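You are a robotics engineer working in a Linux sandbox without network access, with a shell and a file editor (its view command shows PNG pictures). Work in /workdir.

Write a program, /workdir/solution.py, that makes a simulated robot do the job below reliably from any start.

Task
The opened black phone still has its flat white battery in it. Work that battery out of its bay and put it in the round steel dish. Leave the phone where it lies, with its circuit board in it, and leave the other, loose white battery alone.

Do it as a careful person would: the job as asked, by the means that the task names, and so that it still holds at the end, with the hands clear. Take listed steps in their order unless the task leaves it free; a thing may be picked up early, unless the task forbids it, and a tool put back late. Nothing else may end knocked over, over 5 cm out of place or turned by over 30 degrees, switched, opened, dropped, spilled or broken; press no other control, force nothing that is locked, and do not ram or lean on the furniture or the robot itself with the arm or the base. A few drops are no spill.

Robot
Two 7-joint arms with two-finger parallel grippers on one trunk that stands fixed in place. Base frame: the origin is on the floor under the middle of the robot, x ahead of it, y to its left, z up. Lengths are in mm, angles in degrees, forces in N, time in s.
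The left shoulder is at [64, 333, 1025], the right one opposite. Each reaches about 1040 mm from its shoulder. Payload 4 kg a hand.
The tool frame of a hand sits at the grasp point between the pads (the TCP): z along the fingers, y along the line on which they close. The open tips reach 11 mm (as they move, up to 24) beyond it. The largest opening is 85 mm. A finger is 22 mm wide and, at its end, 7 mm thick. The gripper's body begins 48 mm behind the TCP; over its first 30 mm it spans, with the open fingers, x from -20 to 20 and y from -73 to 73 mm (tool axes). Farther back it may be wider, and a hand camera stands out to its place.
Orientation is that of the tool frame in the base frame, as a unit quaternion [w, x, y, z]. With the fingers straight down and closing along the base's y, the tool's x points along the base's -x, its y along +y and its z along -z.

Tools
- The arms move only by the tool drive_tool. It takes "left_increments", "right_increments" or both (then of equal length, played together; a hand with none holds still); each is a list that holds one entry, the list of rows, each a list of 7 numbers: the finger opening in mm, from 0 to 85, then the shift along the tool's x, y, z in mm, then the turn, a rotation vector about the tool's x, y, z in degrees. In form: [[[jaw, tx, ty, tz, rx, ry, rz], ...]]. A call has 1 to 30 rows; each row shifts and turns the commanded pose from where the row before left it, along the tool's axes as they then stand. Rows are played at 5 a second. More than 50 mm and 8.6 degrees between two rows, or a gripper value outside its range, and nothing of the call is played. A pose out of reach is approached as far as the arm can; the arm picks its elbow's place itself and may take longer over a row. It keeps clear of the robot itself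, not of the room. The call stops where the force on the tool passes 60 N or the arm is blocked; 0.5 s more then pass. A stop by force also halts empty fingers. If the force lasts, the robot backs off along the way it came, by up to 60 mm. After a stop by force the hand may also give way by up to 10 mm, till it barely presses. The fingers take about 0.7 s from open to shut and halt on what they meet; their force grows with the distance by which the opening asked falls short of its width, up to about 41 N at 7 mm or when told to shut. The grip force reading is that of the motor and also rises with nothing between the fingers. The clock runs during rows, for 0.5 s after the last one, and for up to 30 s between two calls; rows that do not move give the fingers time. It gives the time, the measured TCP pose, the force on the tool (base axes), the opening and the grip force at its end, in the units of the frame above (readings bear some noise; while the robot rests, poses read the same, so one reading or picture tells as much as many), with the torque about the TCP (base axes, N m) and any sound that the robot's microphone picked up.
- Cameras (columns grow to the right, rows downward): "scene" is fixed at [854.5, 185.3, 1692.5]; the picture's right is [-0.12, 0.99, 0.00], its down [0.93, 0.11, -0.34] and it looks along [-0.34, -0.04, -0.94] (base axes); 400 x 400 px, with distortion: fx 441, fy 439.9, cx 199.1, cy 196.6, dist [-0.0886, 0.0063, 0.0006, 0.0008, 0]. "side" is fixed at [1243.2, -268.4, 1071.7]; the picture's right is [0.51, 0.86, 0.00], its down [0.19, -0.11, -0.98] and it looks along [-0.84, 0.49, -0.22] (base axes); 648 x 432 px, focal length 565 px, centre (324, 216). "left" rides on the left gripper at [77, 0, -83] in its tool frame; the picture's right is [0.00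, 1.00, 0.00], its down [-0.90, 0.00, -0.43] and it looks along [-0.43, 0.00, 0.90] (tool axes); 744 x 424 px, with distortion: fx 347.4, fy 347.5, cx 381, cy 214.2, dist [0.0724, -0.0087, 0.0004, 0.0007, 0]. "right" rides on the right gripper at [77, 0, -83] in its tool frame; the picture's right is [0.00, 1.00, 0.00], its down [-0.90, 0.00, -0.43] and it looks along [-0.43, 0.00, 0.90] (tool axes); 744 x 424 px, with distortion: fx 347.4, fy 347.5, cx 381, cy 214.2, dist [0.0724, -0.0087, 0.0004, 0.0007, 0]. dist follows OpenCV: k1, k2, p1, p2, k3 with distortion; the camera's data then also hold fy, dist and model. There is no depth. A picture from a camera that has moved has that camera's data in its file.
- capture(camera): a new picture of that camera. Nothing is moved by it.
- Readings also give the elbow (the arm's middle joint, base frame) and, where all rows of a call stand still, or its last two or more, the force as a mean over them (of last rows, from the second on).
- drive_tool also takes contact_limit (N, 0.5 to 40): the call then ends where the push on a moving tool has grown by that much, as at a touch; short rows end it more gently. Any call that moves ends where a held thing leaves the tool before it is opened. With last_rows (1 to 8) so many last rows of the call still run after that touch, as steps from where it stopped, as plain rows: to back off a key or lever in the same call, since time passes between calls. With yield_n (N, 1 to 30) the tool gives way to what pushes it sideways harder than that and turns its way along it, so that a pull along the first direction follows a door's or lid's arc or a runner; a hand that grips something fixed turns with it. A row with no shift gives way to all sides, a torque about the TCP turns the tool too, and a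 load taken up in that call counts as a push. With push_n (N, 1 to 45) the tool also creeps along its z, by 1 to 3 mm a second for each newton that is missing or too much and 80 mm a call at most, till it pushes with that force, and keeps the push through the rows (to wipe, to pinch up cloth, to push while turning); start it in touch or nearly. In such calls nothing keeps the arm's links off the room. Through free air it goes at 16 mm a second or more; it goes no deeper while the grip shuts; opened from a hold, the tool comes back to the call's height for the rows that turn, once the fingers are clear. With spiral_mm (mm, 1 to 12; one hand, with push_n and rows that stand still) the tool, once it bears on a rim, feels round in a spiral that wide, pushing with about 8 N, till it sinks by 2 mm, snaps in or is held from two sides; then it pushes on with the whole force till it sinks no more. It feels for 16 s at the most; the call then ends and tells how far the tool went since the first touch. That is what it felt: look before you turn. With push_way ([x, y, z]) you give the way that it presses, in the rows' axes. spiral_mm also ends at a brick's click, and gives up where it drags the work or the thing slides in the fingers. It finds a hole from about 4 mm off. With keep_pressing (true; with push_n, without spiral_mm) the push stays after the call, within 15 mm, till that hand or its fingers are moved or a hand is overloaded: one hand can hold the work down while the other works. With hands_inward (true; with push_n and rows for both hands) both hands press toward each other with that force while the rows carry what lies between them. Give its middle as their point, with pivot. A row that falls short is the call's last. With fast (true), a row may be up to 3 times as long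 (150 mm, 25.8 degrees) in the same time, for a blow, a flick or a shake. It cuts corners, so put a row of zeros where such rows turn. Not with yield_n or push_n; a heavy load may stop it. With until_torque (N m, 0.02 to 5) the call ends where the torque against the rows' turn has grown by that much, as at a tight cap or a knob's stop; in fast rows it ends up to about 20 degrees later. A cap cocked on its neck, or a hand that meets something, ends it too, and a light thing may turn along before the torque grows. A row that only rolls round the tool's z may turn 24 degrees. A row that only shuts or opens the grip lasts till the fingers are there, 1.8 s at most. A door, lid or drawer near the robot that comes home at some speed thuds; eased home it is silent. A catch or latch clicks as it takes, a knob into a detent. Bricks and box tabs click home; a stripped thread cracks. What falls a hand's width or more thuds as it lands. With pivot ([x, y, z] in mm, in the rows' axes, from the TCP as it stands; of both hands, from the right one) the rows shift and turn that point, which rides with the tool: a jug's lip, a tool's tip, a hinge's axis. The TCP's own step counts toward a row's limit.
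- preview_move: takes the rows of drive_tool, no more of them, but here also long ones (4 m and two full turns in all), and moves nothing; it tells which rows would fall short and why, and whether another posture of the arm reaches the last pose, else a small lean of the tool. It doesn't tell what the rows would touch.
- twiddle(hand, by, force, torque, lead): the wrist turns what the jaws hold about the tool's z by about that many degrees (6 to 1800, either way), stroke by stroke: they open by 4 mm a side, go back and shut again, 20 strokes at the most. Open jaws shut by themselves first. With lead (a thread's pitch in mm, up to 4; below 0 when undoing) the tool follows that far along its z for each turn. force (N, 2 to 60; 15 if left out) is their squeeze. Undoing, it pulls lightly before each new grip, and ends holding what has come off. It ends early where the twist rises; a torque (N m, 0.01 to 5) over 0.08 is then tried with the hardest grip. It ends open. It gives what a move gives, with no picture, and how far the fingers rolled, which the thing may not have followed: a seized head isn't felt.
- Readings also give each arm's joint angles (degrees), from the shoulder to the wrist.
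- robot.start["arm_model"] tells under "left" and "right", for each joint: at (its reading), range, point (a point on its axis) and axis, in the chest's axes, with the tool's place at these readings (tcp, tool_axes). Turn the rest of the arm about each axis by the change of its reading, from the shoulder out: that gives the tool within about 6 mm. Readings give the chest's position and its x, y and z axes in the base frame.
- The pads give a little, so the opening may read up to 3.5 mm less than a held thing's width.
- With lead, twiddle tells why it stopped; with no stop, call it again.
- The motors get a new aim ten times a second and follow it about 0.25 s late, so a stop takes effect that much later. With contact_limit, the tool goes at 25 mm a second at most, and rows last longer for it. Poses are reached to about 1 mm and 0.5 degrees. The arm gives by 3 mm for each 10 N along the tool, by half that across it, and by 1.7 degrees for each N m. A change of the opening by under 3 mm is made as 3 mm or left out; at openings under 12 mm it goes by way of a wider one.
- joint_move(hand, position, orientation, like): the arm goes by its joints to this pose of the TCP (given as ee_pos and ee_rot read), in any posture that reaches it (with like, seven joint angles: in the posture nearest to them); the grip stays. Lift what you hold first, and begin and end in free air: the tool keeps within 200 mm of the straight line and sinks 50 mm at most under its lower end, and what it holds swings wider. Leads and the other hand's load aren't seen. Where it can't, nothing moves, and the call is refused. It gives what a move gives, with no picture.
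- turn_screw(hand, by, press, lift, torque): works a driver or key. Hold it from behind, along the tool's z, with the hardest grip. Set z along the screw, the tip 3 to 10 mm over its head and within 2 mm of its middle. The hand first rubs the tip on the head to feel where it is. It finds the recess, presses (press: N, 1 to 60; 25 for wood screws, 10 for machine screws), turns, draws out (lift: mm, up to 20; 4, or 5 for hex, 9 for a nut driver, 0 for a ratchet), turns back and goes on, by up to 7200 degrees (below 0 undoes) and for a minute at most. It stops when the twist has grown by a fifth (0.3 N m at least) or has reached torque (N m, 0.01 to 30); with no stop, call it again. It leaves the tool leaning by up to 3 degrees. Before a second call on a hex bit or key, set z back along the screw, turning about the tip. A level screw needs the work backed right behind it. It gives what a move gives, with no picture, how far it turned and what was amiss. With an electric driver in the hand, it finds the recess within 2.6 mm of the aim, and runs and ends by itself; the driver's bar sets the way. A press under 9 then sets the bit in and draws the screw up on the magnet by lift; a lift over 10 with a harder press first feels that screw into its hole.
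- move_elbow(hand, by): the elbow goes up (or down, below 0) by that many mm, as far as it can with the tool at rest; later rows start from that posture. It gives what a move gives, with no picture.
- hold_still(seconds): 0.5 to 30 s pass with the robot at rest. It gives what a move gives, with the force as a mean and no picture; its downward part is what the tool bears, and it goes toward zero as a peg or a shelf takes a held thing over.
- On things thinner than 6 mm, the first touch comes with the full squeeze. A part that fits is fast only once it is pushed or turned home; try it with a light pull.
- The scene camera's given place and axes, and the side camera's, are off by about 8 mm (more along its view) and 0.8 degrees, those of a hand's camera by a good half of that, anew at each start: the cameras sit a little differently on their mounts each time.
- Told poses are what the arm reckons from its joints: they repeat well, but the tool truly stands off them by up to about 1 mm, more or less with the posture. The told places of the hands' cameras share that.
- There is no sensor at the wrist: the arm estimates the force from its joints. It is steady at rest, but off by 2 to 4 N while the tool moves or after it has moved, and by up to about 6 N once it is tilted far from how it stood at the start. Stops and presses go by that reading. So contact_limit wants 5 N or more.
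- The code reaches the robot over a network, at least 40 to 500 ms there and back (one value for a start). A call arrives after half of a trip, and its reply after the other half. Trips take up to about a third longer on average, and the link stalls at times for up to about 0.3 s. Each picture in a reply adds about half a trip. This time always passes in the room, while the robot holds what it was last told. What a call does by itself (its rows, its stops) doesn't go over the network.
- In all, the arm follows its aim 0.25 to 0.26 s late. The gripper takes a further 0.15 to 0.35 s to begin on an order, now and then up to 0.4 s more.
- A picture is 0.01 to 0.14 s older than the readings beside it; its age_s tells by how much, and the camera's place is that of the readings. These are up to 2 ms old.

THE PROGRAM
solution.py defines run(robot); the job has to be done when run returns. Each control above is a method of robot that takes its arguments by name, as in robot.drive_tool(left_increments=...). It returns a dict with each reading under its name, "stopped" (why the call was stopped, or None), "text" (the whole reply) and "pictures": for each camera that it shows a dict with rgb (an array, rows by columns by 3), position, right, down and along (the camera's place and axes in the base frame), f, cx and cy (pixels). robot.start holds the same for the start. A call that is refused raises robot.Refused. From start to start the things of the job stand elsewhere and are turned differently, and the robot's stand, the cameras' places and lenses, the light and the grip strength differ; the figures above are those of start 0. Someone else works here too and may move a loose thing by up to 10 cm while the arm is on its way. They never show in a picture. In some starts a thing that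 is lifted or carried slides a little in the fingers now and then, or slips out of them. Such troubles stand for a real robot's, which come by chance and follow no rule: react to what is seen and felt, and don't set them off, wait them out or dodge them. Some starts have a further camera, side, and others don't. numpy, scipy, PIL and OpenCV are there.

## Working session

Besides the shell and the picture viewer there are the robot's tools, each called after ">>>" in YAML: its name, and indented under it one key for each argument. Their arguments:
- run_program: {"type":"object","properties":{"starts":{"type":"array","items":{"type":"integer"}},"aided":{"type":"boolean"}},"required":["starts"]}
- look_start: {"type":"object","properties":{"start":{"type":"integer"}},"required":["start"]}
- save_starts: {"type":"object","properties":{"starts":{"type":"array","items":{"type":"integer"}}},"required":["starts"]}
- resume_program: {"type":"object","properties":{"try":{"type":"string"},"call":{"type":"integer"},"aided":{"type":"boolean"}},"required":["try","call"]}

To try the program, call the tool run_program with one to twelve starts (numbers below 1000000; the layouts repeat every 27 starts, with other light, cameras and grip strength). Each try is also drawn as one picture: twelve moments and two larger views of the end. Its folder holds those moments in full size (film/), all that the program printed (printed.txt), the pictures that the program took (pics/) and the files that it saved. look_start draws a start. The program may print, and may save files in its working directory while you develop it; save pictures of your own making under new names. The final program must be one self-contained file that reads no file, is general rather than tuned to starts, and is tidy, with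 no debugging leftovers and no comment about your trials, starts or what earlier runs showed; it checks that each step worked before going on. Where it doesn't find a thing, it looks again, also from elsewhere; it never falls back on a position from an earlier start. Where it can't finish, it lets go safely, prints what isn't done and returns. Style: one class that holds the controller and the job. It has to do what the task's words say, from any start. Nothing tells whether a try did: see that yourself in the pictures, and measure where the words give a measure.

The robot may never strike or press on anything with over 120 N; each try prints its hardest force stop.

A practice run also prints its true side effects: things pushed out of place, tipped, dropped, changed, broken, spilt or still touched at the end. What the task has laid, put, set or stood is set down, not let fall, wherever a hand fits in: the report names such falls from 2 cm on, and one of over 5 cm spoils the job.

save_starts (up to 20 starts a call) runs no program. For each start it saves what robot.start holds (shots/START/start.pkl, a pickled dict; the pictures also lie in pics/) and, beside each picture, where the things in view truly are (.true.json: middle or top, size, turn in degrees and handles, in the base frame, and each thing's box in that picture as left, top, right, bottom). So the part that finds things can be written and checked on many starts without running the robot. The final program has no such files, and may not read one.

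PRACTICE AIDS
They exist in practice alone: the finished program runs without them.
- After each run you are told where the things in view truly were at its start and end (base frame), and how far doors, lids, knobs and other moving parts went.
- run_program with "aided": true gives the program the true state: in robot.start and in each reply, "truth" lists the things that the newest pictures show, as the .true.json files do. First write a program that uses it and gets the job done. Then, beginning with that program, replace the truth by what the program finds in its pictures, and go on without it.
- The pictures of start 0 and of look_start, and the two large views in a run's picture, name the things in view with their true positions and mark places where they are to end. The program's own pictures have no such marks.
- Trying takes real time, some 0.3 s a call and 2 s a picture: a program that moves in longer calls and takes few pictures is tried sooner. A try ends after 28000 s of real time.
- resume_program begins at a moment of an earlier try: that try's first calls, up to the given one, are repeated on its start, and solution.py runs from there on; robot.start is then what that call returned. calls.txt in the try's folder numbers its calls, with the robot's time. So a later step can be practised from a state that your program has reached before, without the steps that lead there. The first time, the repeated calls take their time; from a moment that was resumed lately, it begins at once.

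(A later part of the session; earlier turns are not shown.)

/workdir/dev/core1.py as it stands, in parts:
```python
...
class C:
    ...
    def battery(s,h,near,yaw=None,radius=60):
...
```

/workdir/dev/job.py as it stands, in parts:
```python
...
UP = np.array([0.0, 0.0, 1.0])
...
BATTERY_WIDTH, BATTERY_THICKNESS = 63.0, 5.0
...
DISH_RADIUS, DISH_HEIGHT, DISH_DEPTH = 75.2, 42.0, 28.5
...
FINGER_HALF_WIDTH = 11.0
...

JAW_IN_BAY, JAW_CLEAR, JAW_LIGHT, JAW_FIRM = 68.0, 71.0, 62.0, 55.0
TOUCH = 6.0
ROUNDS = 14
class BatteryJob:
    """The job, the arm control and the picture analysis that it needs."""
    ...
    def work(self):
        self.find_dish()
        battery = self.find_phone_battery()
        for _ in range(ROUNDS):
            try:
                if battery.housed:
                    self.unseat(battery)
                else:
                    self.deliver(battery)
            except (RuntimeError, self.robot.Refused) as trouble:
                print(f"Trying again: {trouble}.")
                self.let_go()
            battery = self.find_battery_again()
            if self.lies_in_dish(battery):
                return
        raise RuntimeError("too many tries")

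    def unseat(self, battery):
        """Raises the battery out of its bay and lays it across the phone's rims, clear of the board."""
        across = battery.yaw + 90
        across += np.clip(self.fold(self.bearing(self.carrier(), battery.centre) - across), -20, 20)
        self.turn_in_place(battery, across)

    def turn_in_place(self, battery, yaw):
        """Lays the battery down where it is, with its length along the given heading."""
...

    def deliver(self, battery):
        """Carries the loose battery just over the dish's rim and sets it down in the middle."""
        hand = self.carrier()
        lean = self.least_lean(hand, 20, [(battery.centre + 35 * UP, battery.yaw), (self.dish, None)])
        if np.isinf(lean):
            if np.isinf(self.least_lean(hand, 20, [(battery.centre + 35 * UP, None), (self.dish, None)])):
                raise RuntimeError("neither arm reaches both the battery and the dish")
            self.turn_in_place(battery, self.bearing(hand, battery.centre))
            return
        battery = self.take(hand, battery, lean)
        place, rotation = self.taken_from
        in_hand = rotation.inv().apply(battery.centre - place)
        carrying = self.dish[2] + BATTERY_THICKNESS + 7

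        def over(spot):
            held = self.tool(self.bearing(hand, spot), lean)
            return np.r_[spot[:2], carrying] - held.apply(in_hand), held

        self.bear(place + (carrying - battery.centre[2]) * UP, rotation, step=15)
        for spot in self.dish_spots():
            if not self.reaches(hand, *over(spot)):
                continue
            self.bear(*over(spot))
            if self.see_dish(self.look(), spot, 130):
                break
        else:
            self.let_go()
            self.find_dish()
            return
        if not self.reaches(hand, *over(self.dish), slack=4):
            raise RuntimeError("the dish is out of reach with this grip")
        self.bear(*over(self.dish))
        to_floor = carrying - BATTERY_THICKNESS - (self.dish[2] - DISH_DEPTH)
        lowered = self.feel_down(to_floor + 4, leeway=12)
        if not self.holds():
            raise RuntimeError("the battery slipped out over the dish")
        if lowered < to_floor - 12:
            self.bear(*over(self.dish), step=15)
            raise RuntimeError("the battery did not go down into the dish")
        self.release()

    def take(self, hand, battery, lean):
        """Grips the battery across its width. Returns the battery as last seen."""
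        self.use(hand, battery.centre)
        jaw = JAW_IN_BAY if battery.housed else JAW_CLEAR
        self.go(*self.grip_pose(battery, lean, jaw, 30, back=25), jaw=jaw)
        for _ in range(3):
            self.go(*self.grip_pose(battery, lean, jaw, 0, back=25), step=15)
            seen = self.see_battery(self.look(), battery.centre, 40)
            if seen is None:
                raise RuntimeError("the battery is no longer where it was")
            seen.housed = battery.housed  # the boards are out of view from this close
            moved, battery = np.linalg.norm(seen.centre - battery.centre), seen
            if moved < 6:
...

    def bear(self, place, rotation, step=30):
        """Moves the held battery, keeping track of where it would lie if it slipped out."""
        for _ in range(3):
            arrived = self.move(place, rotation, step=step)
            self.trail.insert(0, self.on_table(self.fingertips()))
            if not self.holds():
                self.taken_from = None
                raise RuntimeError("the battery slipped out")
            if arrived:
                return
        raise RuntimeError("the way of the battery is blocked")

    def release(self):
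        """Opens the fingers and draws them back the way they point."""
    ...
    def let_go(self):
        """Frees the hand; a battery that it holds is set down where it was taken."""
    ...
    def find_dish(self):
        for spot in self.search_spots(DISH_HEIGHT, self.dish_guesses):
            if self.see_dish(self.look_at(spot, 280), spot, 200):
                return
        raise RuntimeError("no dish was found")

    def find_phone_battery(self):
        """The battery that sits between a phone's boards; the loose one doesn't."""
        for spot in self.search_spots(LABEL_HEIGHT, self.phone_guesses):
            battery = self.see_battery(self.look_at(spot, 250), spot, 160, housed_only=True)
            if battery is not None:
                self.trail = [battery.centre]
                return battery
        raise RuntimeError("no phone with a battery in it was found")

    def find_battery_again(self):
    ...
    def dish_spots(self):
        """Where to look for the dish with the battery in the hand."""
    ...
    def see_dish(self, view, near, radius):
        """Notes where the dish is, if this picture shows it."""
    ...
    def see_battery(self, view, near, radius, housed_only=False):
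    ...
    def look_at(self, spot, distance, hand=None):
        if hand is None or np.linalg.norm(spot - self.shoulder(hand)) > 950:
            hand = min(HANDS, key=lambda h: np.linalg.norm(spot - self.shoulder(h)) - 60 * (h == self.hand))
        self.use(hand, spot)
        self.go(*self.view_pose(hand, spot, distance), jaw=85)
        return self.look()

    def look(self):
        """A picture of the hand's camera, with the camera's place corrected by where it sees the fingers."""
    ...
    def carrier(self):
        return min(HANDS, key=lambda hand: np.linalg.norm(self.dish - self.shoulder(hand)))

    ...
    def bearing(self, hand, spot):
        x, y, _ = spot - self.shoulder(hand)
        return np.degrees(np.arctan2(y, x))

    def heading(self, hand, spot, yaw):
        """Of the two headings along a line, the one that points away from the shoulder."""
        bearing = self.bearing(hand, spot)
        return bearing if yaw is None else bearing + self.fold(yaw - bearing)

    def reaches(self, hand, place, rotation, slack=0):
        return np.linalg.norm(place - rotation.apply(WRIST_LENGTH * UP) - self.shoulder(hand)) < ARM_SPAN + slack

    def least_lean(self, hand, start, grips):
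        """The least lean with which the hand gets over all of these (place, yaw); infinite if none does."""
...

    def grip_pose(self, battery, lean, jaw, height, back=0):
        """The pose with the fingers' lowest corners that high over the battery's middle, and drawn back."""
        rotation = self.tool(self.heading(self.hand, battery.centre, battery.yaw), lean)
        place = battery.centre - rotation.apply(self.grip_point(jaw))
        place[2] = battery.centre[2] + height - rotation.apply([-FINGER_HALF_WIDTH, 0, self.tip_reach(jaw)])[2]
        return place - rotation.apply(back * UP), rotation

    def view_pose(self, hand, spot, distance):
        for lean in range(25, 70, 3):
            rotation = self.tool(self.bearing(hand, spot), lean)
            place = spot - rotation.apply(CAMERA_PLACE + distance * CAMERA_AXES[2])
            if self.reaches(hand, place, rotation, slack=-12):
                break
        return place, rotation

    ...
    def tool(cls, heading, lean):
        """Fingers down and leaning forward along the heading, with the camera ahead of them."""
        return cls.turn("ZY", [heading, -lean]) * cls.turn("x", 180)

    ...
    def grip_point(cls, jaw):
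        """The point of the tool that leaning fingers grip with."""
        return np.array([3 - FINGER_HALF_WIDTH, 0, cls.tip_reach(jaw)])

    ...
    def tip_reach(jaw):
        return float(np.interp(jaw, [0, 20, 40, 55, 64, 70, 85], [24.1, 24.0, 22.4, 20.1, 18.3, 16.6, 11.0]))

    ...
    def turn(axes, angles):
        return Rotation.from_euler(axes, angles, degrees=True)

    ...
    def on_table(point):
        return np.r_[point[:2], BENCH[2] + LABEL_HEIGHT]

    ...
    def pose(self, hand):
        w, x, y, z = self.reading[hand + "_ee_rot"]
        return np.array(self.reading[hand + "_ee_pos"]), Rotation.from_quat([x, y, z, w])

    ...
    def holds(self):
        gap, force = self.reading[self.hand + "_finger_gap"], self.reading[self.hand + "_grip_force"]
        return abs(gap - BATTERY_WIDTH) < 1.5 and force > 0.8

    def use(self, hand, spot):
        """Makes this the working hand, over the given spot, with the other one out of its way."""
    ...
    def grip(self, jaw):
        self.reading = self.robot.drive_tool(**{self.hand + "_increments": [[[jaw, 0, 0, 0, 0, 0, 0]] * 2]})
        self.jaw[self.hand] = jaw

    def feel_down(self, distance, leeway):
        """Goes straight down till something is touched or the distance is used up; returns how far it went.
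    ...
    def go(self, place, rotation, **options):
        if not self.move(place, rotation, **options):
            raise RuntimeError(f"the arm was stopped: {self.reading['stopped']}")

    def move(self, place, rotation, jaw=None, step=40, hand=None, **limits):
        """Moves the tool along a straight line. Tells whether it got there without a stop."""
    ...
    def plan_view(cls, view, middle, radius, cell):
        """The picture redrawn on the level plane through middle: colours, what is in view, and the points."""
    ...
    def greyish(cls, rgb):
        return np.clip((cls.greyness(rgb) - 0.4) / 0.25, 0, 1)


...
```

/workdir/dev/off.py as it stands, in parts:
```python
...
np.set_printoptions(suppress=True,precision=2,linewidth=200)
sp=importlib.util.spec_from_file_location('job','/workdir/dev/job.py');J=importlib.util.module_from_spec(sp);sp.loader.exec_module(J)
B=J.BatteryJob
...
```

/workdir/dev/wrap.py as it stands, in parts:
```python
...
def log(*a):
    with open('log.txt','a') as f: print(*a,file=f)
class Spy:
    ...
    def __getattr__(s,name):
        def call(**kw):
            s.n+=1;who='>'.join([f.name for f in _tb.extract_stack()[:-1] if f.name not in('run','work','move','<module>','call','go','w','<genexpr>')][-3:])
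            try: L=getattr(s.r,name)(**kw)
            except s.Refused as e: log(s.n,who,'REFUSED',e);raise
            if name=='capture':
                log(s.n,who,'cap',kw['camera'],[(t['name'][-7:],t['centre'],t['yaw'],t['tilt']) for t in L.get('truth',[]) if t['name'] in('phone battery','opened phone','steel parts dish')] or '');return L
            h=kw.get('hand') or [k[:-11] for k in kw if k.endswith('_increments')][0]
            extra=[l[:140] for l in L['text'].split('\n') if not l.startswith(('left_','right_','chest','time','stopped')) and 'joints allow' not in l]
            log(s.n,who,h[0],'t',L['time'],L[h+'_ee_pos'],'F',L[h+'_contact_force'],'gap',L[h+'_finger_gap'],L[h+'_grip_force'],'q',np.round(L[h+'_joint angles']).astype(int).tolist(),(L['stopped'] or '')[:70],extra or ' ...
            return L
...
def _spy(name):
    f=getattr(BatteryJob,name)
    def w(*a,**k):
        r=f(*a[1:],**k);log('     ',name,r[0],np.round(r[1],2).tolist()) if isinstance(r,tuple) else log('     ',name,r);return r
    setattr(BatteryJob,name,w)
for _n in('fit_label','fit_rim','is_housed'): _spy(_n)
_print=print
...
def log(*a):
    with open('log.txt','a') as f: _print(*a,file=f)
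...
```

View /workdir/view/a.png

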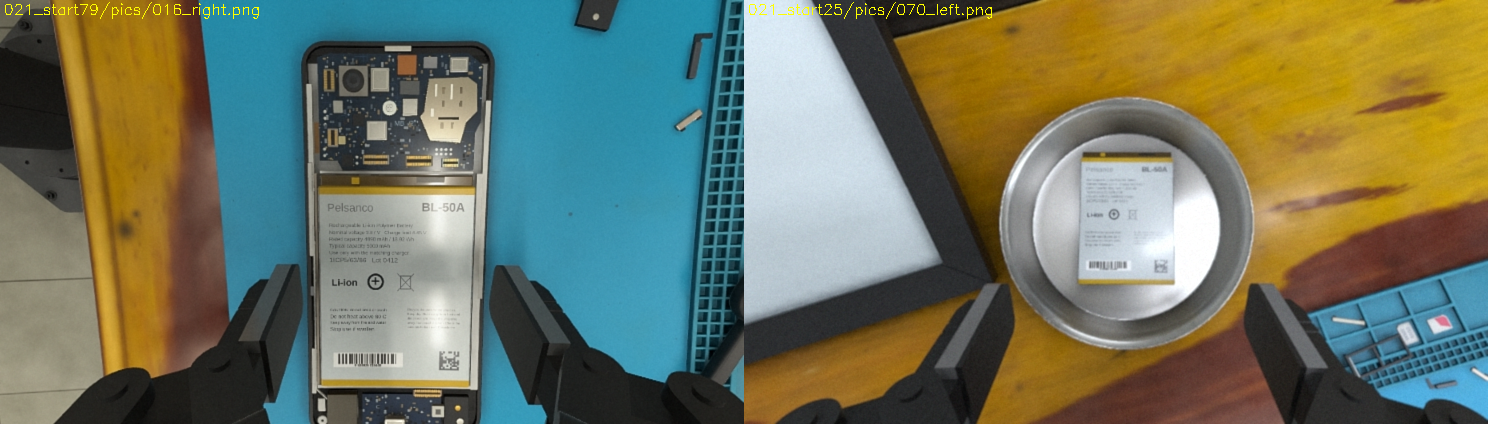

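```bash
cd /workdir; python - <<'EOF'
s=open('dev/job.py').read()
def rep(a,b,n=1):
    global s
    assert s.count(a)>=1,a
    s=s.replace(a,b)
rep("""                    self.unseat(battery)
                else:
""","""                    self.unseat(battery)
                elif self.crowded(battery.centre, battery.yaw):
                    self.draw_from_dish(battery)
                else:
""")
rep("""    def take(self, hand, battery, lean):
""",'''    def draw_from_dish(self, battery):
        """Slides a battery that lies too near the dish to be gripped away from it, under the shut fingers."""
        shift = self.way_out(self.look_at(battery.centre, 300, self.hand), battery)
        outward = self.on_table(battery.centre) - self.on_table(self.dish)
        spot = battery.centre + 15 * outward / np.linalg.norm(outward)
        lean = self.least_lean(self.hand, 15, [(spot, None), (spot + shift, None)])
        if np.isinf(lean):
            raise RuntimeError("the battery is out of reach")
        self.go(*self.grip_pose(spot, None, lean, 0, DISH_HEIGHT + 15), jaw=0)
        self.go(*self.grip_pose(spot, None, lean, 0, 10), step=15)
        self.feel_down(18, leeway=12)
        place, rotation = self.pose(self.hand)
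        self.go(place - 2.2 * UP, rotation)
        self.go(place - 2.2 * UP + shift, rotation, step=8)
        self.go(place + (DISH_HEIGHT + 15) * UP + shift, rotation, step=20)
        self.trail.insert(0, battery.centre + shift)

    def take(self, hand, battery, lean):
''')
rep("self.grip_pose(battery, lean","self.grip_pose(battery.centre, battery.yaw, lean")
rep('''    def grip_pose(self, battery, lean, jaw, height, back=0):
        """The pose with the fingers' lowest corners that high over the battery's middle, and drawn back."""
        rotation = self.tool(self.heading(self.hand, battery.centre, battery.yaw), lean)
        place = battery.centre - rotation.apply(self.grip_point(jaw))
        place[2] = battery.centre[2] + height''','''    def crowded(self, centre, yaw):
        """Whether the dish is in the way of gripping and raising a battery that lies there."""
        if centre[2] > self.dish[2] or np.linalg.norm((centre - self.dish)[:2]) < DISH_RADIUS - 10:
            return False
        outline = np.vstack([GRIP_OUTLINE, GRIP_OUTLINE * [1, -1, 1]])
        outline = centre + self.turn("z", self.heading(self.carrier(), centre, yaw)).apply(outline)
        return np.linalg.norm((outline - self.dish)[:, :2], axis=1).min() < DISH_RADIUS + 2

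    def way_out(self, view, battery):
        """The shift that frees the battery from the dish: a short one, and over bare wood as far as may be."""
        rgb, seen, points = self.plan_view(view, battery.centre, 180, 3.0)
        mat, things = rgb[..., 2] > rgb[..., 0], np.maximum(self.greyish(rgb), 1 - seen)
        local = self.turn("z", -battery.yaw).apply((points - battery.centre).reshape(-1, 3)).reshape(points.shape)
        options = []
        for angle in range(0, 360, 15):
            way = self.turn("z", battery.yaw + angle).apply([1, 0, 0])
            if way[:2] @ (battery.centre - self.dish)[:2] < -10:
                continue
            covered = []
            for distance in range(0, 130, 6):
                middle = self.turn("z", angle).apply([distance, 0, 0])
                covered.append((abs(local - middle) < [48, 35, 1]).all(-1))
                if distance > 12 and not self.crowded(battery.centre + (distance - 12) * way, battery.yaw):
                    swept = np.any(covered, axis=0) & ~covered[0]
                    options.append((distance + (mat + 4 * things)[swept].sum(), distance * way))
                    break
        if not options:
            raise RuntimeError("there is no room to slide the battery from the dish")
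        return min(options, key=lambda option: option[0])[1]

    def grip_pose(self, spot, yaw, lean, jaw, height, back=0):
        """The pose with the fingers' lowest corners that high over the spot, then drawn back along them."""
        rotation = self.tool(self.heading(self.hand, spot, yaw), lean)
        place = spot - rotation.apply(self.grip_point(jaw))
        place[2] = spot[2] + height''')
rep("""
JAW_IN_BAY,""","""# Half the outline of the battery and the fingers about it, below the dish's rim: (ahead, aside, 0).
GRIP_OUTLINE = np.array([(45, 0, 0), (45, 32, 0), (20, 44, 0), (0, 52, 0), (-36, 60, 0), (-45, 32, 0), (-45, 0, 0)])

JAW_IN_BAY,""")
rep("""                if battery is not None:
                    self.trail = [battery.centre]
                    return battery
        raise RuntimeError("the battery was not found again")""","""                if battery is not None:
                    self.trail = [battery.centre]
                    self.see_dish(view, self.dish, 130)
                    return battery
        raise RuntimeError("the battery was not found again")""")
rep("""        gap, force = self.reading[self.hand + "_finger_gap"], self.reading[self.hand + "_grip_force"]
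        return abs(gap - BATTERY_WIDTH) < 1.5 and force > 0.8
""","""        gap, force = self.reading[self.hand + "_finger_gap"], self.reading[self.hand + "_grip_force"]
        return abs(gap - BATTERY_WIDTH) < 1.5 and (force > 0.8 or gap > self.jaw[self.hand] + 0.6)
""")
open('dev/job.py','w').write(s)
s=open('dev/wrap.py').read()
s=s.replace("""'q',np.round(L[h+'_joint angles']).astype(int).tolist(),""","""'q',np.round(L[h+'_joint angles']).astype(int).tolist()+['elbow',round(L[h+'_elbow'][1])],""")
s=s.replace("for _n in('fit_label','fit_rim','is_housed'): _spy(_n)","""for _n in('fit_rim',): _spy(_n)
def _spy2(name):
    f=getattr(BatteryJob,name)
    def w(*a,**k):
        r=f(*a,**k);log('     ',name,(r.centre,round(r.yaw),r.housed) if isinstance(r,SimpleNamespace) else r);return r
    setattr(BatteryJob,name,w)
_spy2('see_battery');_spy2('way_out')""")
open('dev/wrap.py','w').write(s)
EOF
cat > dev/inj.py <<'EOF'

_bear=BatteryJob.bear
def bear(s,place,rotation,step=30):
    p0,R0=s.aim[s.hand]
    if DROPS and _tb.extract_stack()[-2].name=='deliver' and np.linalg.norm((place-p0)[:2])>40:
        r=DROPS.pop(0);sw=(R0.inv()*rotation).as_rotvec()
        for f in np.linspace(0,1,200):
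            p,R=p0+f*(place-p0),R0*Rotation.from_rotvec(f*sw)
            if np.linalg.norm((p+R.apply([-6.5,0,12.6])-s.dish)[:2])<r: break
        s.move(p,R);s.grip(75);s.grip(55);log('INJECT',r)
        return _bear(s,p,R)
    return _bear(s,place,rotation,step)
BatteryJob.bear=bear
ROUNDS=24
EOF
(cat dev/job.py dev/wrap.py dev/inj.py; echo "DROPS=[125,108,96,86,76,64]") > solution.py
```

```text
(no output)
```

>>> run_program:
  starts: [79,19,6]
  aided: true

```text
start 79: the program ran to its end; ended at 421 s after 310 calls; force stops 0; side effects: phone battery was let fall 5 cm into its place; picture: runs/024_start79/film.png
truly, at the start (base frame, mm): phone battery middle [673.0, -183.0, 767.0], turned -92.0 degrees; steel parts dish middle [941.0, 60.0, 781.0], turned 92.0 degrees; opened phone middle [673.0, -170.0, 765.0], turned -92.0 degrees; sprung arm of the tweezers middle [656.0, -314.0, 767.0], turned to 4.2 degrees (shut 4.0, open 0.0); steel tweezers middle [657.0, -312.0, 763.0], turned 52.0 degrees; main board middle [675.0, -115.0, 766.0], turned -92.0 degrees
truly, at the end (base frame, mm): phone battery middle [851.0, -24.0, 766.0], turned 161.0 degrees; steel parts dish middle [941.0, 60.0, 781.0], turned 92.0 degrees; sprung arm of the tweezers middle [656.0, -314.0, 767.0], turned to 4.2 degrees (shut 4.0, open 0.0); steel tweezers middle [658.0, -312.0, 763.0], turned 52.0 degrees; pry tool middle [726.0, -307.0, 763.0], turned -126.0 degrees; opened phone middle [674.0, -170.0, 765.0], turned -91.0 degrees; back cover middle [761.0, -412.0, 761.0], turned -180.0 degrees; inner frame middle [765.0, -409.0, 766.0], turned 179.0 degrees; swollen battery middle [625.0, -649.0, 764.0], turned -82.0 degrees; screwdriver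 swivel cap middle [784.0, -342.0, 770.0], turned to -0.0 degrees (shut 0.0, open 360.0)
truly, parts that move: sprung arm of the tweezers turns from 4 (shut) to 0 (open) degrees: 4.2 at the start, 4.2 to 4.2 on the way, 4.2 at the end; screwdriver swivel cap turns from 0 (shut) to 360 (open) degrees: -0 at the start, -0 to -0 on the way, -0 at the end
Trying again: the battery slipped out.
Not done: the battery is not known to be in the dish (too many tries).

start 19: the program ran to its end; ended at 548 s after 316 calls; force stops 0; side effects: phone battery was let fall 4 cm into its place; picture: runs/024_start19/film.png
truly, at the start (base frame, mm): phone battery middle [673.0, -110.0, 767.0], turned -92.0 degrees; steel parts dish middle [724.0, 139.0, 781.0], turned -5.0 degrees; camera gasket middle [682.0, 49.0, 763.0], turned -58.0 degrees; main board middle [675.0, -42.0, 766.0], turned -92.0 degrees; speaker cover middle [753.0, 6.0, 763.0], turned -104.0 degrees; opened phone middle [673.0, -97.0, 765.0], turned -92.0 degrees; sprung arm of the tweezers middle [656.0, -241.0, 767.0], turned to 4.2 degrees (shut 4.0, open 0.0); steel tweezers middle [657.0, -239.0, 763.0], turned 52.0 degrees; sim tray middle [813.0, 5.0, 765.0], turned -85.0 degrees
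truly, at the end (base frame, mm): phone battery middle [666.0, 51.0, 766.0], turned 127.0 degrees; steel parts dish middle [724.0, 139.0, 781.0], turned -5.0 degrees; steel tweezers middle [657.0, -239.0, 763.0], turned 52.0 degrees; sprung arm of the tweezers middle [655.0, -241.0, 767.0], turned to 4.2 degrees (shut 4.0, open 0.0); swollen battery middle [625.0, -599.0, 764.0], turned -82.0 degrees; pry tool middle [725.0, -234.0, 763.0], turned -126.0 degrees; back cover middle [761.0, -339.0, 761.0], turned -180.0 degrees; inner frame middle [765.0, -336.0, 766.0], turned 179.0 degrees
truly, parts that move: sprung arm of the tweezers turns from 4 (shut) to 0 (open) degrees: 4.2 at the start, 4.2 to 4.2 on the way, 4.2 at the end; screwdriver swivel cap turns from 0 (shut) to 360 (open) degrees: -0 at the start, -0 to -0 on the way, -0 at the end
Trying again: the battery slipped out.
Trying again: the battery slipped out.
Not done: the battery is not known to be in the dish (too many tries).

start 6: the program ran to its end; ended at 473 s after 316 calls; force stops 0; side effects: phone battery was let fall 4 cm into its place; picture: runs/024_start6/film.png
truly, at the start (base frame, mm): phone battery middle [654.0, -16.0, 767.0], turned -92.0 degrees; steel parts dish middle [827.0, 264.0, 781.0], turned 45.0 degrees; camera gasket middle [663.0, 143.0, 763.0], turned -58.0 degrees; sprung arm of the tweezers middle [637.0, -147.0, 767.0], turned to 4.2 degrees (shut 4.0, open 0.0); steel tweezers middle [639.0, -145.0, 763.0], turned 52.0 degrees; opened phone middle [654.0, -3.0, 765.0], turned -92.0 degrees; main board middle [656.0, 52.0, 766.0], turned -92.0 degrees; speaker cover middle [734.0, 100.0, 763.0], turned -104.0 degrees; pry tool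 middle [707.0, -140.0, 763.0], turned -126.0 degrees; repair mat middle [706.0, -25.0, 762.0], turned -90.0 degrees; sim tray middle [794.0, 99.0, 765.0], turned -85.0 degrees
truly, at the end (base frame, mm): phone battery middle [738.0, 175.0, 764.0], turned -40.0 degrees; steel parts dish middle [827.0, 264.0, 781.0], turned 45.0 degrees; camera gasket middle [663.0, 143.0, 763.0], turned -58.0 degrees; steel tweezers middle [639.0, -145.0, 763.0], turned 52.0 degrees; sprung arm of the tweezers middle [637.0, -148.0, 767.0], turned to 4.2 degrees (shut 4.0, open 0.0); board screw middle [653.0, 55.0, 764.0], turned -92.0 degrees; main board middle [656.0, 52.0, 766.0], turned -92.0 degrees; back cover middle [742.0, -245.0, 761.0], turned -180.0 degrees; inner frame middle [746.0, -242.0, 766.0], turned 179.0 degrees
truly, parts that move: sprung arm of the tweezers turns from 4 (shut) to 0 (open) degrees: 4.2 at the start, 4.2 to 4.2 on the way, 4.2 at the end
Trying again: the battery slipped out.
Trying again: the battery slipped out.
Not done: the battery is not known to be in the dish (too many tries).
```

```bash
cd /workdir; cat > dev/inj.sh <<'EOF'
#!/bin/bash
for d in "$@"; do echo == $d; grep -E "INJECT|way_out|PRINT|find_battery_again>look_at>look|see_battery None" $d/log.txt | sed -e "s/.*look cap \w* //" -e "s/, ('d phone.*//" -e "s/'battery', //" -e "s/'ts dish', //" -e 's/\.0\b//g' | grep -v "slipped out" | cut -c1-120 | uniq -c | sed 's/^ *1 //'; echo "max elbow y:" $(grep " l t " $d/log.txt | grep -o "'elbow', [-0-9]*" | cut -d' ' -f2 | sort -n | tail -1); done
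EOF
chmod +x dev/inj.sh; dev/inj.sh runs/024*
```

```text
== runs/024_start19
[([675, -111, 769], 159, 0), ([724, 139, 781], -5, 0)
INJECT 125
[([701, 16, 767], 162, 4), ([724, 139, 781], -5, 0)
      way_out [-35.9   2.3   0. ]
[([675, 10, 768], 131, 3), ([724, 139, 781], -5, 0)
      way_out [-18.2 -15.7   0. ]
[([668, 9, 768], 140, 3), ([724, 139, 781], -5, 0)
      way_out [-21.8  10.1   0. ]
[([649, 19, 767], 146, 3), ([724, 139, 781], -5, 0)
INJECT 108
[([666, 47, 766], 150, 0), ([724, 139, 781], -5, 0)
      way_out [-62.1  36.4   0. ]
[([666, 47, 766], 149, 0), ([724, 139, 781], -5, 0)
      way_out [-66.7  40.5   0. ]
[([667, 47, 766], 148, 0), ([724, 139, 781], -5, 0)
      way_out [-65.9  41.8   0. ]
[([667, 47, 766], 146, 0), ([724, 139, 781], -5, 0)
      way_out [-64.9  43.2   0. ]
[([667, 48, 766], 145, 0), ([724, 139, 781], -5, 0)
      way_out [-69.   47.9   0. ]
[([667, 48, 766], 144, 0), ([724, 139, 781], -5, 0)
      way_out [-67.9  49.5   0. ]
[([666, 48, 766], 143, 0), ([724, 139, 781], -5, 0)
      way_out [-61.1  24.9   0. ]
[([666, 49, 766], 141, 0), ([724, 139, 781], -5, 0)
      way_out [-70.6  55.8   0. ]
[([666, 49, 766], 140, 0), ([724, 139, 781], -5, 0)
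      way_out [-59.9  27.6   0. ]
[([666, 49, 766], 139, 0), ([724, 139, 781], -5, 0)
      way_out [-59.4  28.7   0. ]
[([665, 49, 766], 138, 0), ([724, 139, 781], -5, 0)
      way_out [-64.1  32.9   0. ]
[([665, 49, 766], 136, 0), ([724, 139, 781], -5, 0)
      way_out [-63.3  34.3   0. ]
[([666, 49, 766], 135, 0), ([724, 139, 781], -5, 0)
      way_out [-62.5  35.7   0. ]
[([666, 50, 766], 134, 0), ([724, 139, 781], -5, 0)
      way_out [-66.7  40.4   0. ]
[([666, 50, 766], 132, 0), ([724, 139, 781], -5, 0)
      way_out [-66.   41.6   0. ]
[([666, 50, 766], 131, 0), ([724, 139, 781], -5, 0)
      way_out [-62.6  20.9   0. ]
[([666, 50, 766], 130, 0), ([724, 139, 781], -5, 0)
      way_out [-69.1  47.8   0. ]
[([666, 51, 766], 129, 0), ([724, 139, 781], -5, 0)
      way_out [-67.8  49.7   0. ]
[([666, 51, 766], 127, 0), ([724, 139, 781], -5, 0)
PRINT Not done: the battery is not known to be in the dish (too many tries).
max elbow y: 335
== runs/024_start6
[([651, -18, 769], -22, 0), ([827, 264, 781], 45, 0)
INJECT 125
[([760, 159, 766], -11, 4), ([827, 264, 781], 45, 0)
[([762, 160, 766], -82, 3), ([827, 264, 781], 45, 0)
      way_out [  4.6 -29.6   0. ]
[([763, 137, 766], -71, 0), ([827, 264, 781], 45, 0)
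INJECT 108
[([772, 173, 765], -48, 4), ([827, 264, 781], 45, 0)
      way_out [-53.9   2.4   0. ]
[([767, 173, 765], -47, 4), ([827, 264, 781], 45, 0)
      way_out [-48.    1.5   0. ]
[([767, 173, 765], -47, 4), ([827, 264, 781], 45, 0)
      way_out [-48.    1.4   0. ]
[([766, 173, 765], -47, 4), ([827, 264, 781], 45, 0)
      way_out [-48.    1.1   0. ]
[([766, 173, 765], -47, 4), ([827, 264, 781], 45, 0)
      way_out [-48.    1.1   0. ]
[([766, 173, 765], -47, 4), ([827, 264, 781], 45, 0)
      way_out [-48.    0.9   0. ]
[([765, 173, 765], -46, 4), ([827, 264, 781], 45, 0)
      way_out [-48.    0.6   0. ]
[([758, 173, 765], -45, 3), ([827, 264, 781], 45, 0)
      way_out [-36.   -0.2   0. ]
[([757, 173, 765], -45, 3), ([827, 264, 781], 45, 0)
      way_out [-36.   -0.3   0. ]
[([750, 173, 765], -43, 3), ([827, 264, 781], 45, 0)
      way_out [-30.   -1.3   0. ]
[([743, 174, 765], -41, 3), ([827, 264, 781], 45, 0)
      way_out [-23.6   4.5   0. ]
[([738, 175, 764], -40, 3), ([827, 264, 781], 45, 0)
      way_out [-17.9  -1.5   0. ]
[([738, 175, 764], -40, 3), ([827, 264, 781], 45, 0)
      way_out [-17.9  -1.5   0. ]
[([738, 175, 764], -40, 3), ([827, 264, 781], 45, 0)
      way_out [-17.9  -1.6   0. ]
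[([738, 175, 764], -40, 3), ([827, 264, 781], 45, 0)
      way_out [-17.9  -1.6   0. ]
[([738, 175, 764], -40, 3), ([827, 264, 781], 45, 0)
      way_out [-17.9  -1.5   0. ]
[([738, 175, 764], -40, 3), ([827, 264, 781], 45, 0)
      way_out [-17.9  -1.5   0. ]
[([738, 175, 764], -40, 3), ([827, 264, 781], 45, 0)
      way_out [-17.9  -1.5   0. ]
[([738, 175, 764], -40, 3), ([827, 264, 781], 45, 0)
      way_out [-17.9  -1.6   0. ]
[([738, 175, 764], -40, 3), ([827, 264, 781], 45, 0)
PRINT Not done: the battery is not known to be in the dish (too many tries).
max elbow y: 350
== runs/024_start79
[([676, -185, 769], 158, 0), ([941, 60, 781], 92, 0)
INJECT 125
[([851, -24, 766], 161, 4), ([941, 60, 781], 92, 0)
      way_out [-14.9  10.1   0. ]
[([851, -24, 766], 161, 4), ([941, 60, 781], 92, 0)
      way_out [-14.9  10.1   0. ]
[([851, -24, 766], 161, 4), ([941, 60, 781], 92, 0)
      way_out [-14.9  10.    0. ]
[([851, -24, 766], 161, 4), ([941, 60, 781], 92, 0)
      way_out [-14.9  10.1   0. ]
[([851, -24, 766], 161, 4), ([941, 60, 781], 92, 0)
      way_out [-14.9  10.1   0. ]
[([851, -24, 766], 161, 4), ([941, 60, 781], 92, 0)
      way_out [-14.9  10.1   0. ]
[([851, -24, 766], 161, 4), ([941, 60, 781], 92, 0)
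      way_out [-14.9  10.1   0. ]
[([851, -24, 766], 161, 4), ([941, 60, 781], 92, 0)
      way_out [-14.9  10.1   0. ]
[([851, -24, 766], 161, 4), ([941, 60, 781], 92, 0)
      way_out [-14.9  10.1   0. ]
[([851, -24, 766], 161, 4), ([941, 60, 781], 92, 0)
      way_out [-14.9  10.1   0. ]
[([851, -24, 766], 161, 4), ([941, 60, 781], 92, 0)
      way_out [-14.9  10.1   0. ]
[([851, -24, 766], 161, 4), ([941, 60, 781], 92, 0)
      way_out [-14.9  10.1   0. ]
[([851, -24, 766], 161, 4), ([941, 60, 781], 92, 0)
      way_out [-14.9  10.1   0. ]
[([851, -24, 766], 161, 4), ([941, 60, 781], 92, 0)
      way_out [-14.9  10.1   0. ]
[([851, -24, 766], 161, 4), ([941, 60, 781], 92, 0)
      way_out [-14.9  10.1   0. ]
[([851, -24, 766], 161, 4), ([941, 60, 781], 92, 0)
      way_out [-14.9  10.1   0. ]
[([851, -24, 766], 161, 4), ([941, 60, 781], 92, 0)
      way_out [-14.9  10.1   0. ]
[([851, -24, 766], 161, 4), ([941, 60, 781], 92, 0)
      way_out [-14.9  10.1   0. ]
[([851, -24, 766], 161, 4), ([941, 60, 781], 92, 0)
      way_out [-14.9  10.1   0. ]
[([851, -24, 766], 161, 4), ([941, 60, 781], 92, 0)
      way_out [-14.9  10.1   0. ]
[([851, -24, 766], 161, 4), ([941, 60, 781], 92, 0)
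      way_out [-14.9  10.1   0. ]
[([851, -24, 766], 161, 4), ([941, 60, 781], 92, 0)
      way_out [-14.9  10.1   0. ]
[([851, -24, 766], 161, 4), ([941, 60, 781], 92, 0)
PRINT Not done: the battery is not known to be in the dish (too many tries).
max elbow y: 331
```

```bash
cd /workdir; cp dev/job.py dev/job_drag.py; python - <<'EOF'
import re
s=open('dev/job.py').read()
def rep(a,b):
    global s
    assert s.count(a)>=1,a
    s=s.replace(a,b)
def cut(name):
    global s
    s,n=re.subn(r'    def %s\(.*?\n\n(?=    (def |@|# ---))'%name,'',s,count=1,flags=re.S);assert n
for n in('draw_from_dish','crowded','way_out','deliver','take'): cut(n)
rep("""                elif self.crowded(battery.centre, battery.yaw):
                    self.draw_from_dish(battery)
""","")
s=re.sub(r"# Half the outline.*\nGRIP_OUTLINE.*\n","FINGER_PROFILE = ([20, 35, 45, 51], [7, 14, 28, 31])  # back from the tip, and the finger's thickness there\n",s)
rep("""    def bear(self, place""",'''    def deliver(self, battery):
        """Carries the loose battery just over the dish's rim and sets it down in the middle.

        It crosses the rim with an end ahead, so that the other end can be gripped should it fall there.
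        """
        hand = self.carrier()
        way = (self.dish - battery.centre) * [1, 1, 0]
        distance, course = np.linalg.norm(way), np.degrees(np.arctan2(way[1], way[0]))
        aside = (course - self.bearing(hand, self.dish) + 180) % 360 - 180
        heading = self.bearing(hand, self.dish) + np.sign(aside) * np.clip(abs(aside) - 55, 0, 45)
        before_rim = self.dish - way * min(150 / distance, 1)
        stations = [(before_rim, heading), (self.dish, heading)]
        lean = self.least_lean(hand, 20, [(battery.centre + 35 * UP, battery.yaw)] + stations)
        if np.isinf(lean):
            if np.isinf(self.least_lean(hand, 20, [(battery.centre + 35 * UP, None)] + stations)):
                raise RuntimeError("neither arm reaches both the battery and the dish")
            self.turn_in_place(battery, self.bearing(hand, battery.centre))
            return
        battery, lean = self.take(hand, battery, lean)
        place, rotation = self.taken_from
        in_hand = rotation.inv().apply(battery.centre - place)
        carrying = self.dish[2] + BATTERY_THICKNESS + 7

        def over(spot):
            held = self.tool(heading, lean)
            return np.r_[spot[:2], carrying] - held.apply(in_hand), held

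        from_under_rim = -25 * way / distance * self.beside_dish(battery)
        self.bear(place + (carrying - battery.centre[2]) * UP + from_under_rim, rotation, step=15)
        if distance > 180:
            self.bear(*over(before_rim))
        for spot in self.dish_spots():
            if not self.reaches(hand, *over(spot), slack=4):
                continue
            self.bear(*over(spot))
            if self.see_dish(self.look(), spot, 130):
                break
        else:
            self.let_go()
            self.find_dish()
            return
        if not self.reaches(hand, *over(self.dish), slack=4):
            raise RuntimeError("the dish is out of reach with this grip")
        self.bear(*over(self.dish))
        to_floor = carrying - BATTERY_THICKNESS - (self.dish[2] - DISH_DEPTH)
        lowered = self.feel_down(to_floor + 4, leeway=12)
        if not self.holds():
            raise RuntimeError("the battery slipped out over the dish")
        if lowered < to_floor - 12:
            self.bear(*over(self.dish), step=15)
            raise RuntimeError("the battery did not go down into the dish")
        self.release()

    def take(self, hand, battery, lean):
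        """Grips the battery across its width. Returns the battery as last seen and the fingers' lean."""
        self.use(hand, battery.centre)
        jaw = JAW_IN_BAY if battery.housed else JAW_CLEAR
        lean, setback = self.choose_grip(battery, lean, jaw)
        self.go(*self.grip_pose(battery, lean, setback, jaw, 30, back=25), jaw=jaw)
        for _ in range(3):
            self.go(*self.grip_pose(battery, lean, setback, jaw, 0, back=25), step=15)
            seen = self.see_battery(self.look(), battery.centre, 40)
            if seen is None:
                raise RuntimeError("the battery is no longer where it was")
            seen.housed = battery.housed  # the boards are out of view from this close
            moved, battery = np.linalg.norm(seen.centre - battery.centre), seen
            if moved < 6:
                break
        self.trail = [battery.centre]
        place, rotation = self.grip_pose(battery, lean, setback, jaw, 4)
        self.go(place, rotation, step=10)
        depth = self.feel_down(11.5, leeway=7) - 4
        if depth < 1.0:
            raise RuntimeError("the fingers did not get down beside the battery")
        # The tips travel forward as they close; if they scraped on the rims they would ride up the battery.
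        advance = (self.tip_reach(BATTERY_WIDTH) - self.tip_reach(jaw)) * np.cos(np.radians(lean))
        self.go(place - (4 + depth - advance) * UP, rotation)
        self.grip(JAW_LIGHT if battery.housed else JAW_FIRM)
        if battery.housed and not self.holds():
            self.grip(JAW_LIGHT - 3.5)
        if not self.holds():
            raise RuntimeError("the fingers did not get hold of the battery")
        self.taken_from = self.pose(hand)
        return battery, lean

    def bear(self, place''')
cut('grip_pose')
rep("""    def view_pose(self""",'''    def beside_dish(self, battery):
        return DISH_RADIUS < np.linalg.norm((battery.centre - self.dish)[:2]) < 150 and battery.centre[2] < self.dish[2]

    def choose_grip(self, battery, least, jaw):
        """The lean, and how far behind the battery's middle to grip, for the fingers to pass the dish."""
        if not self.beside_dish(battery):
            return least, 0
        grips = [(lean, setback) for setback in range(0, 37, 6) for lean in range(least, 48, 4)]
        return max(grips, key=lambda grip: min(self.room(*self.grip_pose(battery, *grip, jaw, -4), jaw), 4))

    def room(self, place, rotation, jaw):
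        """How far the fingers stay outside the dish's flaring wall in this pose."""
        x, side, back = np.mgrid[-1:2, -1:2:2, 0:64:3].reshape(3, -1)
        y = side * (jaw / 2 + np.interp(back, *FINGER_PROFILE))
        points = place + rotation.apply(np.c_[x * FINGER_HALF_WIDTH, y, self.tip_reach(jaw) - back]) - self.dish
        wall = np.interp(points[:, 2], [-36, -8, 3], [DISH_RADIUS - 14, DISH_RADIUS, DISH_RADIUS], right=0)
        return (np.linalg.norm(points[:, :2], axis=1) - wall).min()

    def grip_pose(self, battery, lean, setback, jaw, height, back=0):
        """The pose with the fingers' lowest corners that high over the battery, then drawn back along them."""
        heading = self.heading(self.hand, battery.centre, battery.yaw)
        rotation = self.tool(heading, lean)
        place = battery.centre - self.turn("z", heading).apply([setback, 0, 0]) - rotation.apply(self.grip_point(jaw))
        place[2] = battery.centre[2] + height - rotation.apply([-FINGER_HALF_WIDTH, 0, self.tip_reach(jaw)])[2]
        return place - rotation.apply(back * UP), rotation

    def view_pose(self''')
open('dev/job.py','w').write(s)
s=open('dev/wrap.py').read()
s=s.replace("_spy2('way_out')","_spy2('choose_grip')")
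open('dev/wrap.py','w').write(s)
s=open('dev/inj.py').read()
s=s.replace("np.linalg.norm((place-p0)[:2])>40:","np.linalg.norm((place-p0)[:2])>40 and np.linalg.norm((place-s.dish)[:2])<60:").replace("p+R.apply([-6.5,0,12.6])","p+R.apply(_sys._getframe(1).f_locals['in_hand'])").replace("ROUNDS=24","ROUNDS=12")
open('dev/inj.py','w').write(s)
EOF
sed -i 's/way_out/choose_grip/' dev/inj.sh
(cat dev/job.py dev/wrap.py dev/inj.py; echo "DROPS=[120,106,96,86,76,64]") > solution.py
```

```text
(no output)
```

>>> run_program:
  starts: [79,19,0]
  aided: true

```text
start 79: the program ran to its end; ended at 141 s after 97 calls; force stops 0; side effects: none; picture: runs/025_start79/film.png
truly, at the start (base frame, mm): phone battery middle [673.0, -183.0, 767.0], turned -92.0 degrees; steel parts dish middle [941.0, 60.0, 781.0], turned 92.0 degrees; opened phone middle [673.0, -170.0, 765.0], turned -92.0 degrees; sprung arm of the tweezers middle [656.0, -314.0, 767.0], turned to 4.2 degrees (shut 4.0, open 0.0); steel tweezers middle [657.0, -312.0, 763.0], turned 52.0 degrees; main board middle [675.0, -115.0, 766.0], turned -92.0 degrees
truly, at the end (base frame, mm): phone battery middle [858.0, -21.0, 766.0], turned 165.0 degrees; steel parts dish middle [981.0, 16.0, 781.0], turned 91.0 degrees; sprung arm of the tweezers middle [656.0, -314.0, 767.0], turned to 4.2 degrees (shut 4.0, open 0.0); steel tweezers middle [657.0, -312.0, 763.0], turned 52.0 degrees; pry tool middle [726.0, -307.0, 763.0], turned -126.0 degrees; opened phone middle [674.0, -170.0, 765.0], turned -92.0 degrees; back cover middle [761.0, -412.0, 761.0], turned -180.0 degrees; inner frame middle [765.0, -409.0, 766.0], turned 179.0 degrees; swollen battery middle [625.0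, -649.0, 764.0], turned -82.0 degrees; screwdriver swivel cap middle [784.0, -342.0, 770.0], turned to -0.0 degrees (shut 0.0, open 360.0)
truly, parts that move: sprung arm of the tweezers turns from 4 (shut) to 0 (open) degrees: 4.2 at the start, 4.2 to 4.2 on the way, 4.2 at the end; screwdriver swivel cap turns from 0 (shut) to 360 (open) degrees: -0 at the start, -0 to -0 on the way, -0 at the end
Trying again: the battery slipped out.
Trying again: neither arm reaches both the battery and the dish.
Trying again: neither arm reaches both the battery and the dish.
Trying again: neither arm reaches both the battery and the dish.
Trying again: neither arm reaches both the battery and the dish.
Trying again: neither arm reaches both the battery and the dish.
Trying again: neither arm reaches both the battery and the dish.
Trying again: neither arm reaches both the battery and the dish.
Trying again: neither arm reaches both the battery and the dish.
Trying again: neither arm reaches both the battery and the dish.
Trying again: neither arm reaches both the battery and the dish.
Not done: the battery is not known to be in the dish (too many tries).

start 19: the program ran to its end; ended at 322 s after 162 calls; force stops 0; side effects: phone battery was let fall 3 cm into its place; picture: runs/025_start19/film.png
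truly, at the start (base frame, mm): phone battery middle [673.0, -110.0, 767.0], turned -92.0 degrees; steel parts dish middle [724.0, 139.0, 781.0], turned -5.0 degrees; camera gasket middle [682.0, 49.0, 763.0], turned -58.0 degrees; main board middle [675.0, -42.0, 766.0], turned -92.0 degrees; speaker cover middle [753.0, 6.0, 763.0], turned -104.0 degrees; opened phone middle [673.0, -97.0, 765.0], turned -92.0 degrees; sprung arm of the tweezers middle [656.0, -241.0, 767.0], turned to 4.2 degrees (shut 4.0, open 0.0); steel tweezers middle [657.0, -239.0, 763.0], turned 52.0 degrees; sim tray middle [813.0, 5.0, 765.0], turned -85.0 degrees
truly, at the end (base frame, mm): phone battery middle [715.0, 40.0, 786.0], turned -165.0 degrees; steel parts dish middle [724.0, 139.0, 781.0], turned -5.0 degrees; steel tweezers middle [658.0, -239.0, 763.0], turned 52.0 degrees; sprung arm of the tweezers middle [656.0, -241.0, 767.0], turned to 4.2 degrees (shut 4.0, open 0.0); swollen battery middle [625.0, -599.0, 764.0], turned -82.0 degrees; pry tool middle [726.0, -234.0, 763.0], turned -126.0 degrees; back cover middle [761.0, -339.0, 761.0], turned -180.0 degrees; inner frame middle [765.0, -336.0, 766.0], turned 179.0 degrees
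truly, parts that move: sprung arm of the tweezers turns from 4 (shut) to 0 (open) degrees: 4.2 at the start, 4.2 to 4.2 on the way, 4.2 at the end; screwdriver swivel cap turns from 0 (shut) to 360 (open) degrees: -0 at the start, -0 to -0 on the way, -0 at the end
Trying again: the battery slipped out.
Trying again: the battery slipped out.
Trying again: the battery slipped out.
Trying again: the battery slipped out.
Trying again: the battery is no longer where it was.
Trying again: the battery is no longer where it was.
Trying again: the battery is no longer where it was.
Trying again: the battery is no longer where it was.
Trying again: the battery is no longer where it was.
Not done: the battery is not known to be in the dish (the battery was not found again).

start 0: the program ran to its end; ended at 261 s after 190 calls; force stops 0; side effects: parts dish was pushed out of place; phone battery was let fall 5 cm into its place; picture: runs/025_start0/film.png
truly, at the start (base frame, mm): phone battery middle [755.0, 34.0, 767.0], turned -92.0 degrees; steel parts dish middle [697.0, 360.0, 781.0], turned -168.0 degrees; sprung arm of the tweezers middle [738.0, -97.0, 767.0], turned to 4.2 degrees (shut 4.0, open 0.0); steel tweezers middle [740.0, -95.0, 763.0], turned 52.0 degrees
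truly, at the end (base frame, mm): phone battery middle [723.0, 254.0, 762.0], turned 7.0 degrees; steel parts dish middle [679.0, 343.0, 781.0], turned -135.0 degrees; swollen battery middle [675.0, -599.0, 764.0], turned -82.0 degrees; camera gasket middle [764.0, 193.0, 763.0], turned -58.0 degrees
truly, parts that move: sprung arm of the tweezers turns from 4 (shut) to 0 (open) degrees: 4.2 at the start, 4.2 to 4.2 on the way, 4.2 at the end
Trying again: the battery slipped out.
Trying again: the battery slipped out.
Trying again: the battery slipped out.
Trying again: the battery slipped out.
Trying again: the battery slipped out.
Trying again: the fingers did not get hold of the battery.
Trying again: the fingers did not get hold of the battery.
Trying again: the fingers did not get hold of the battery.
Trying again: the fingers did not get down beside the battery.
Trying again: the fingers did not get down beside the battery.
Trying again: the fingers did not get down beside the battery.
Not done: the battery is not known to be in the dish (too many tries).
```

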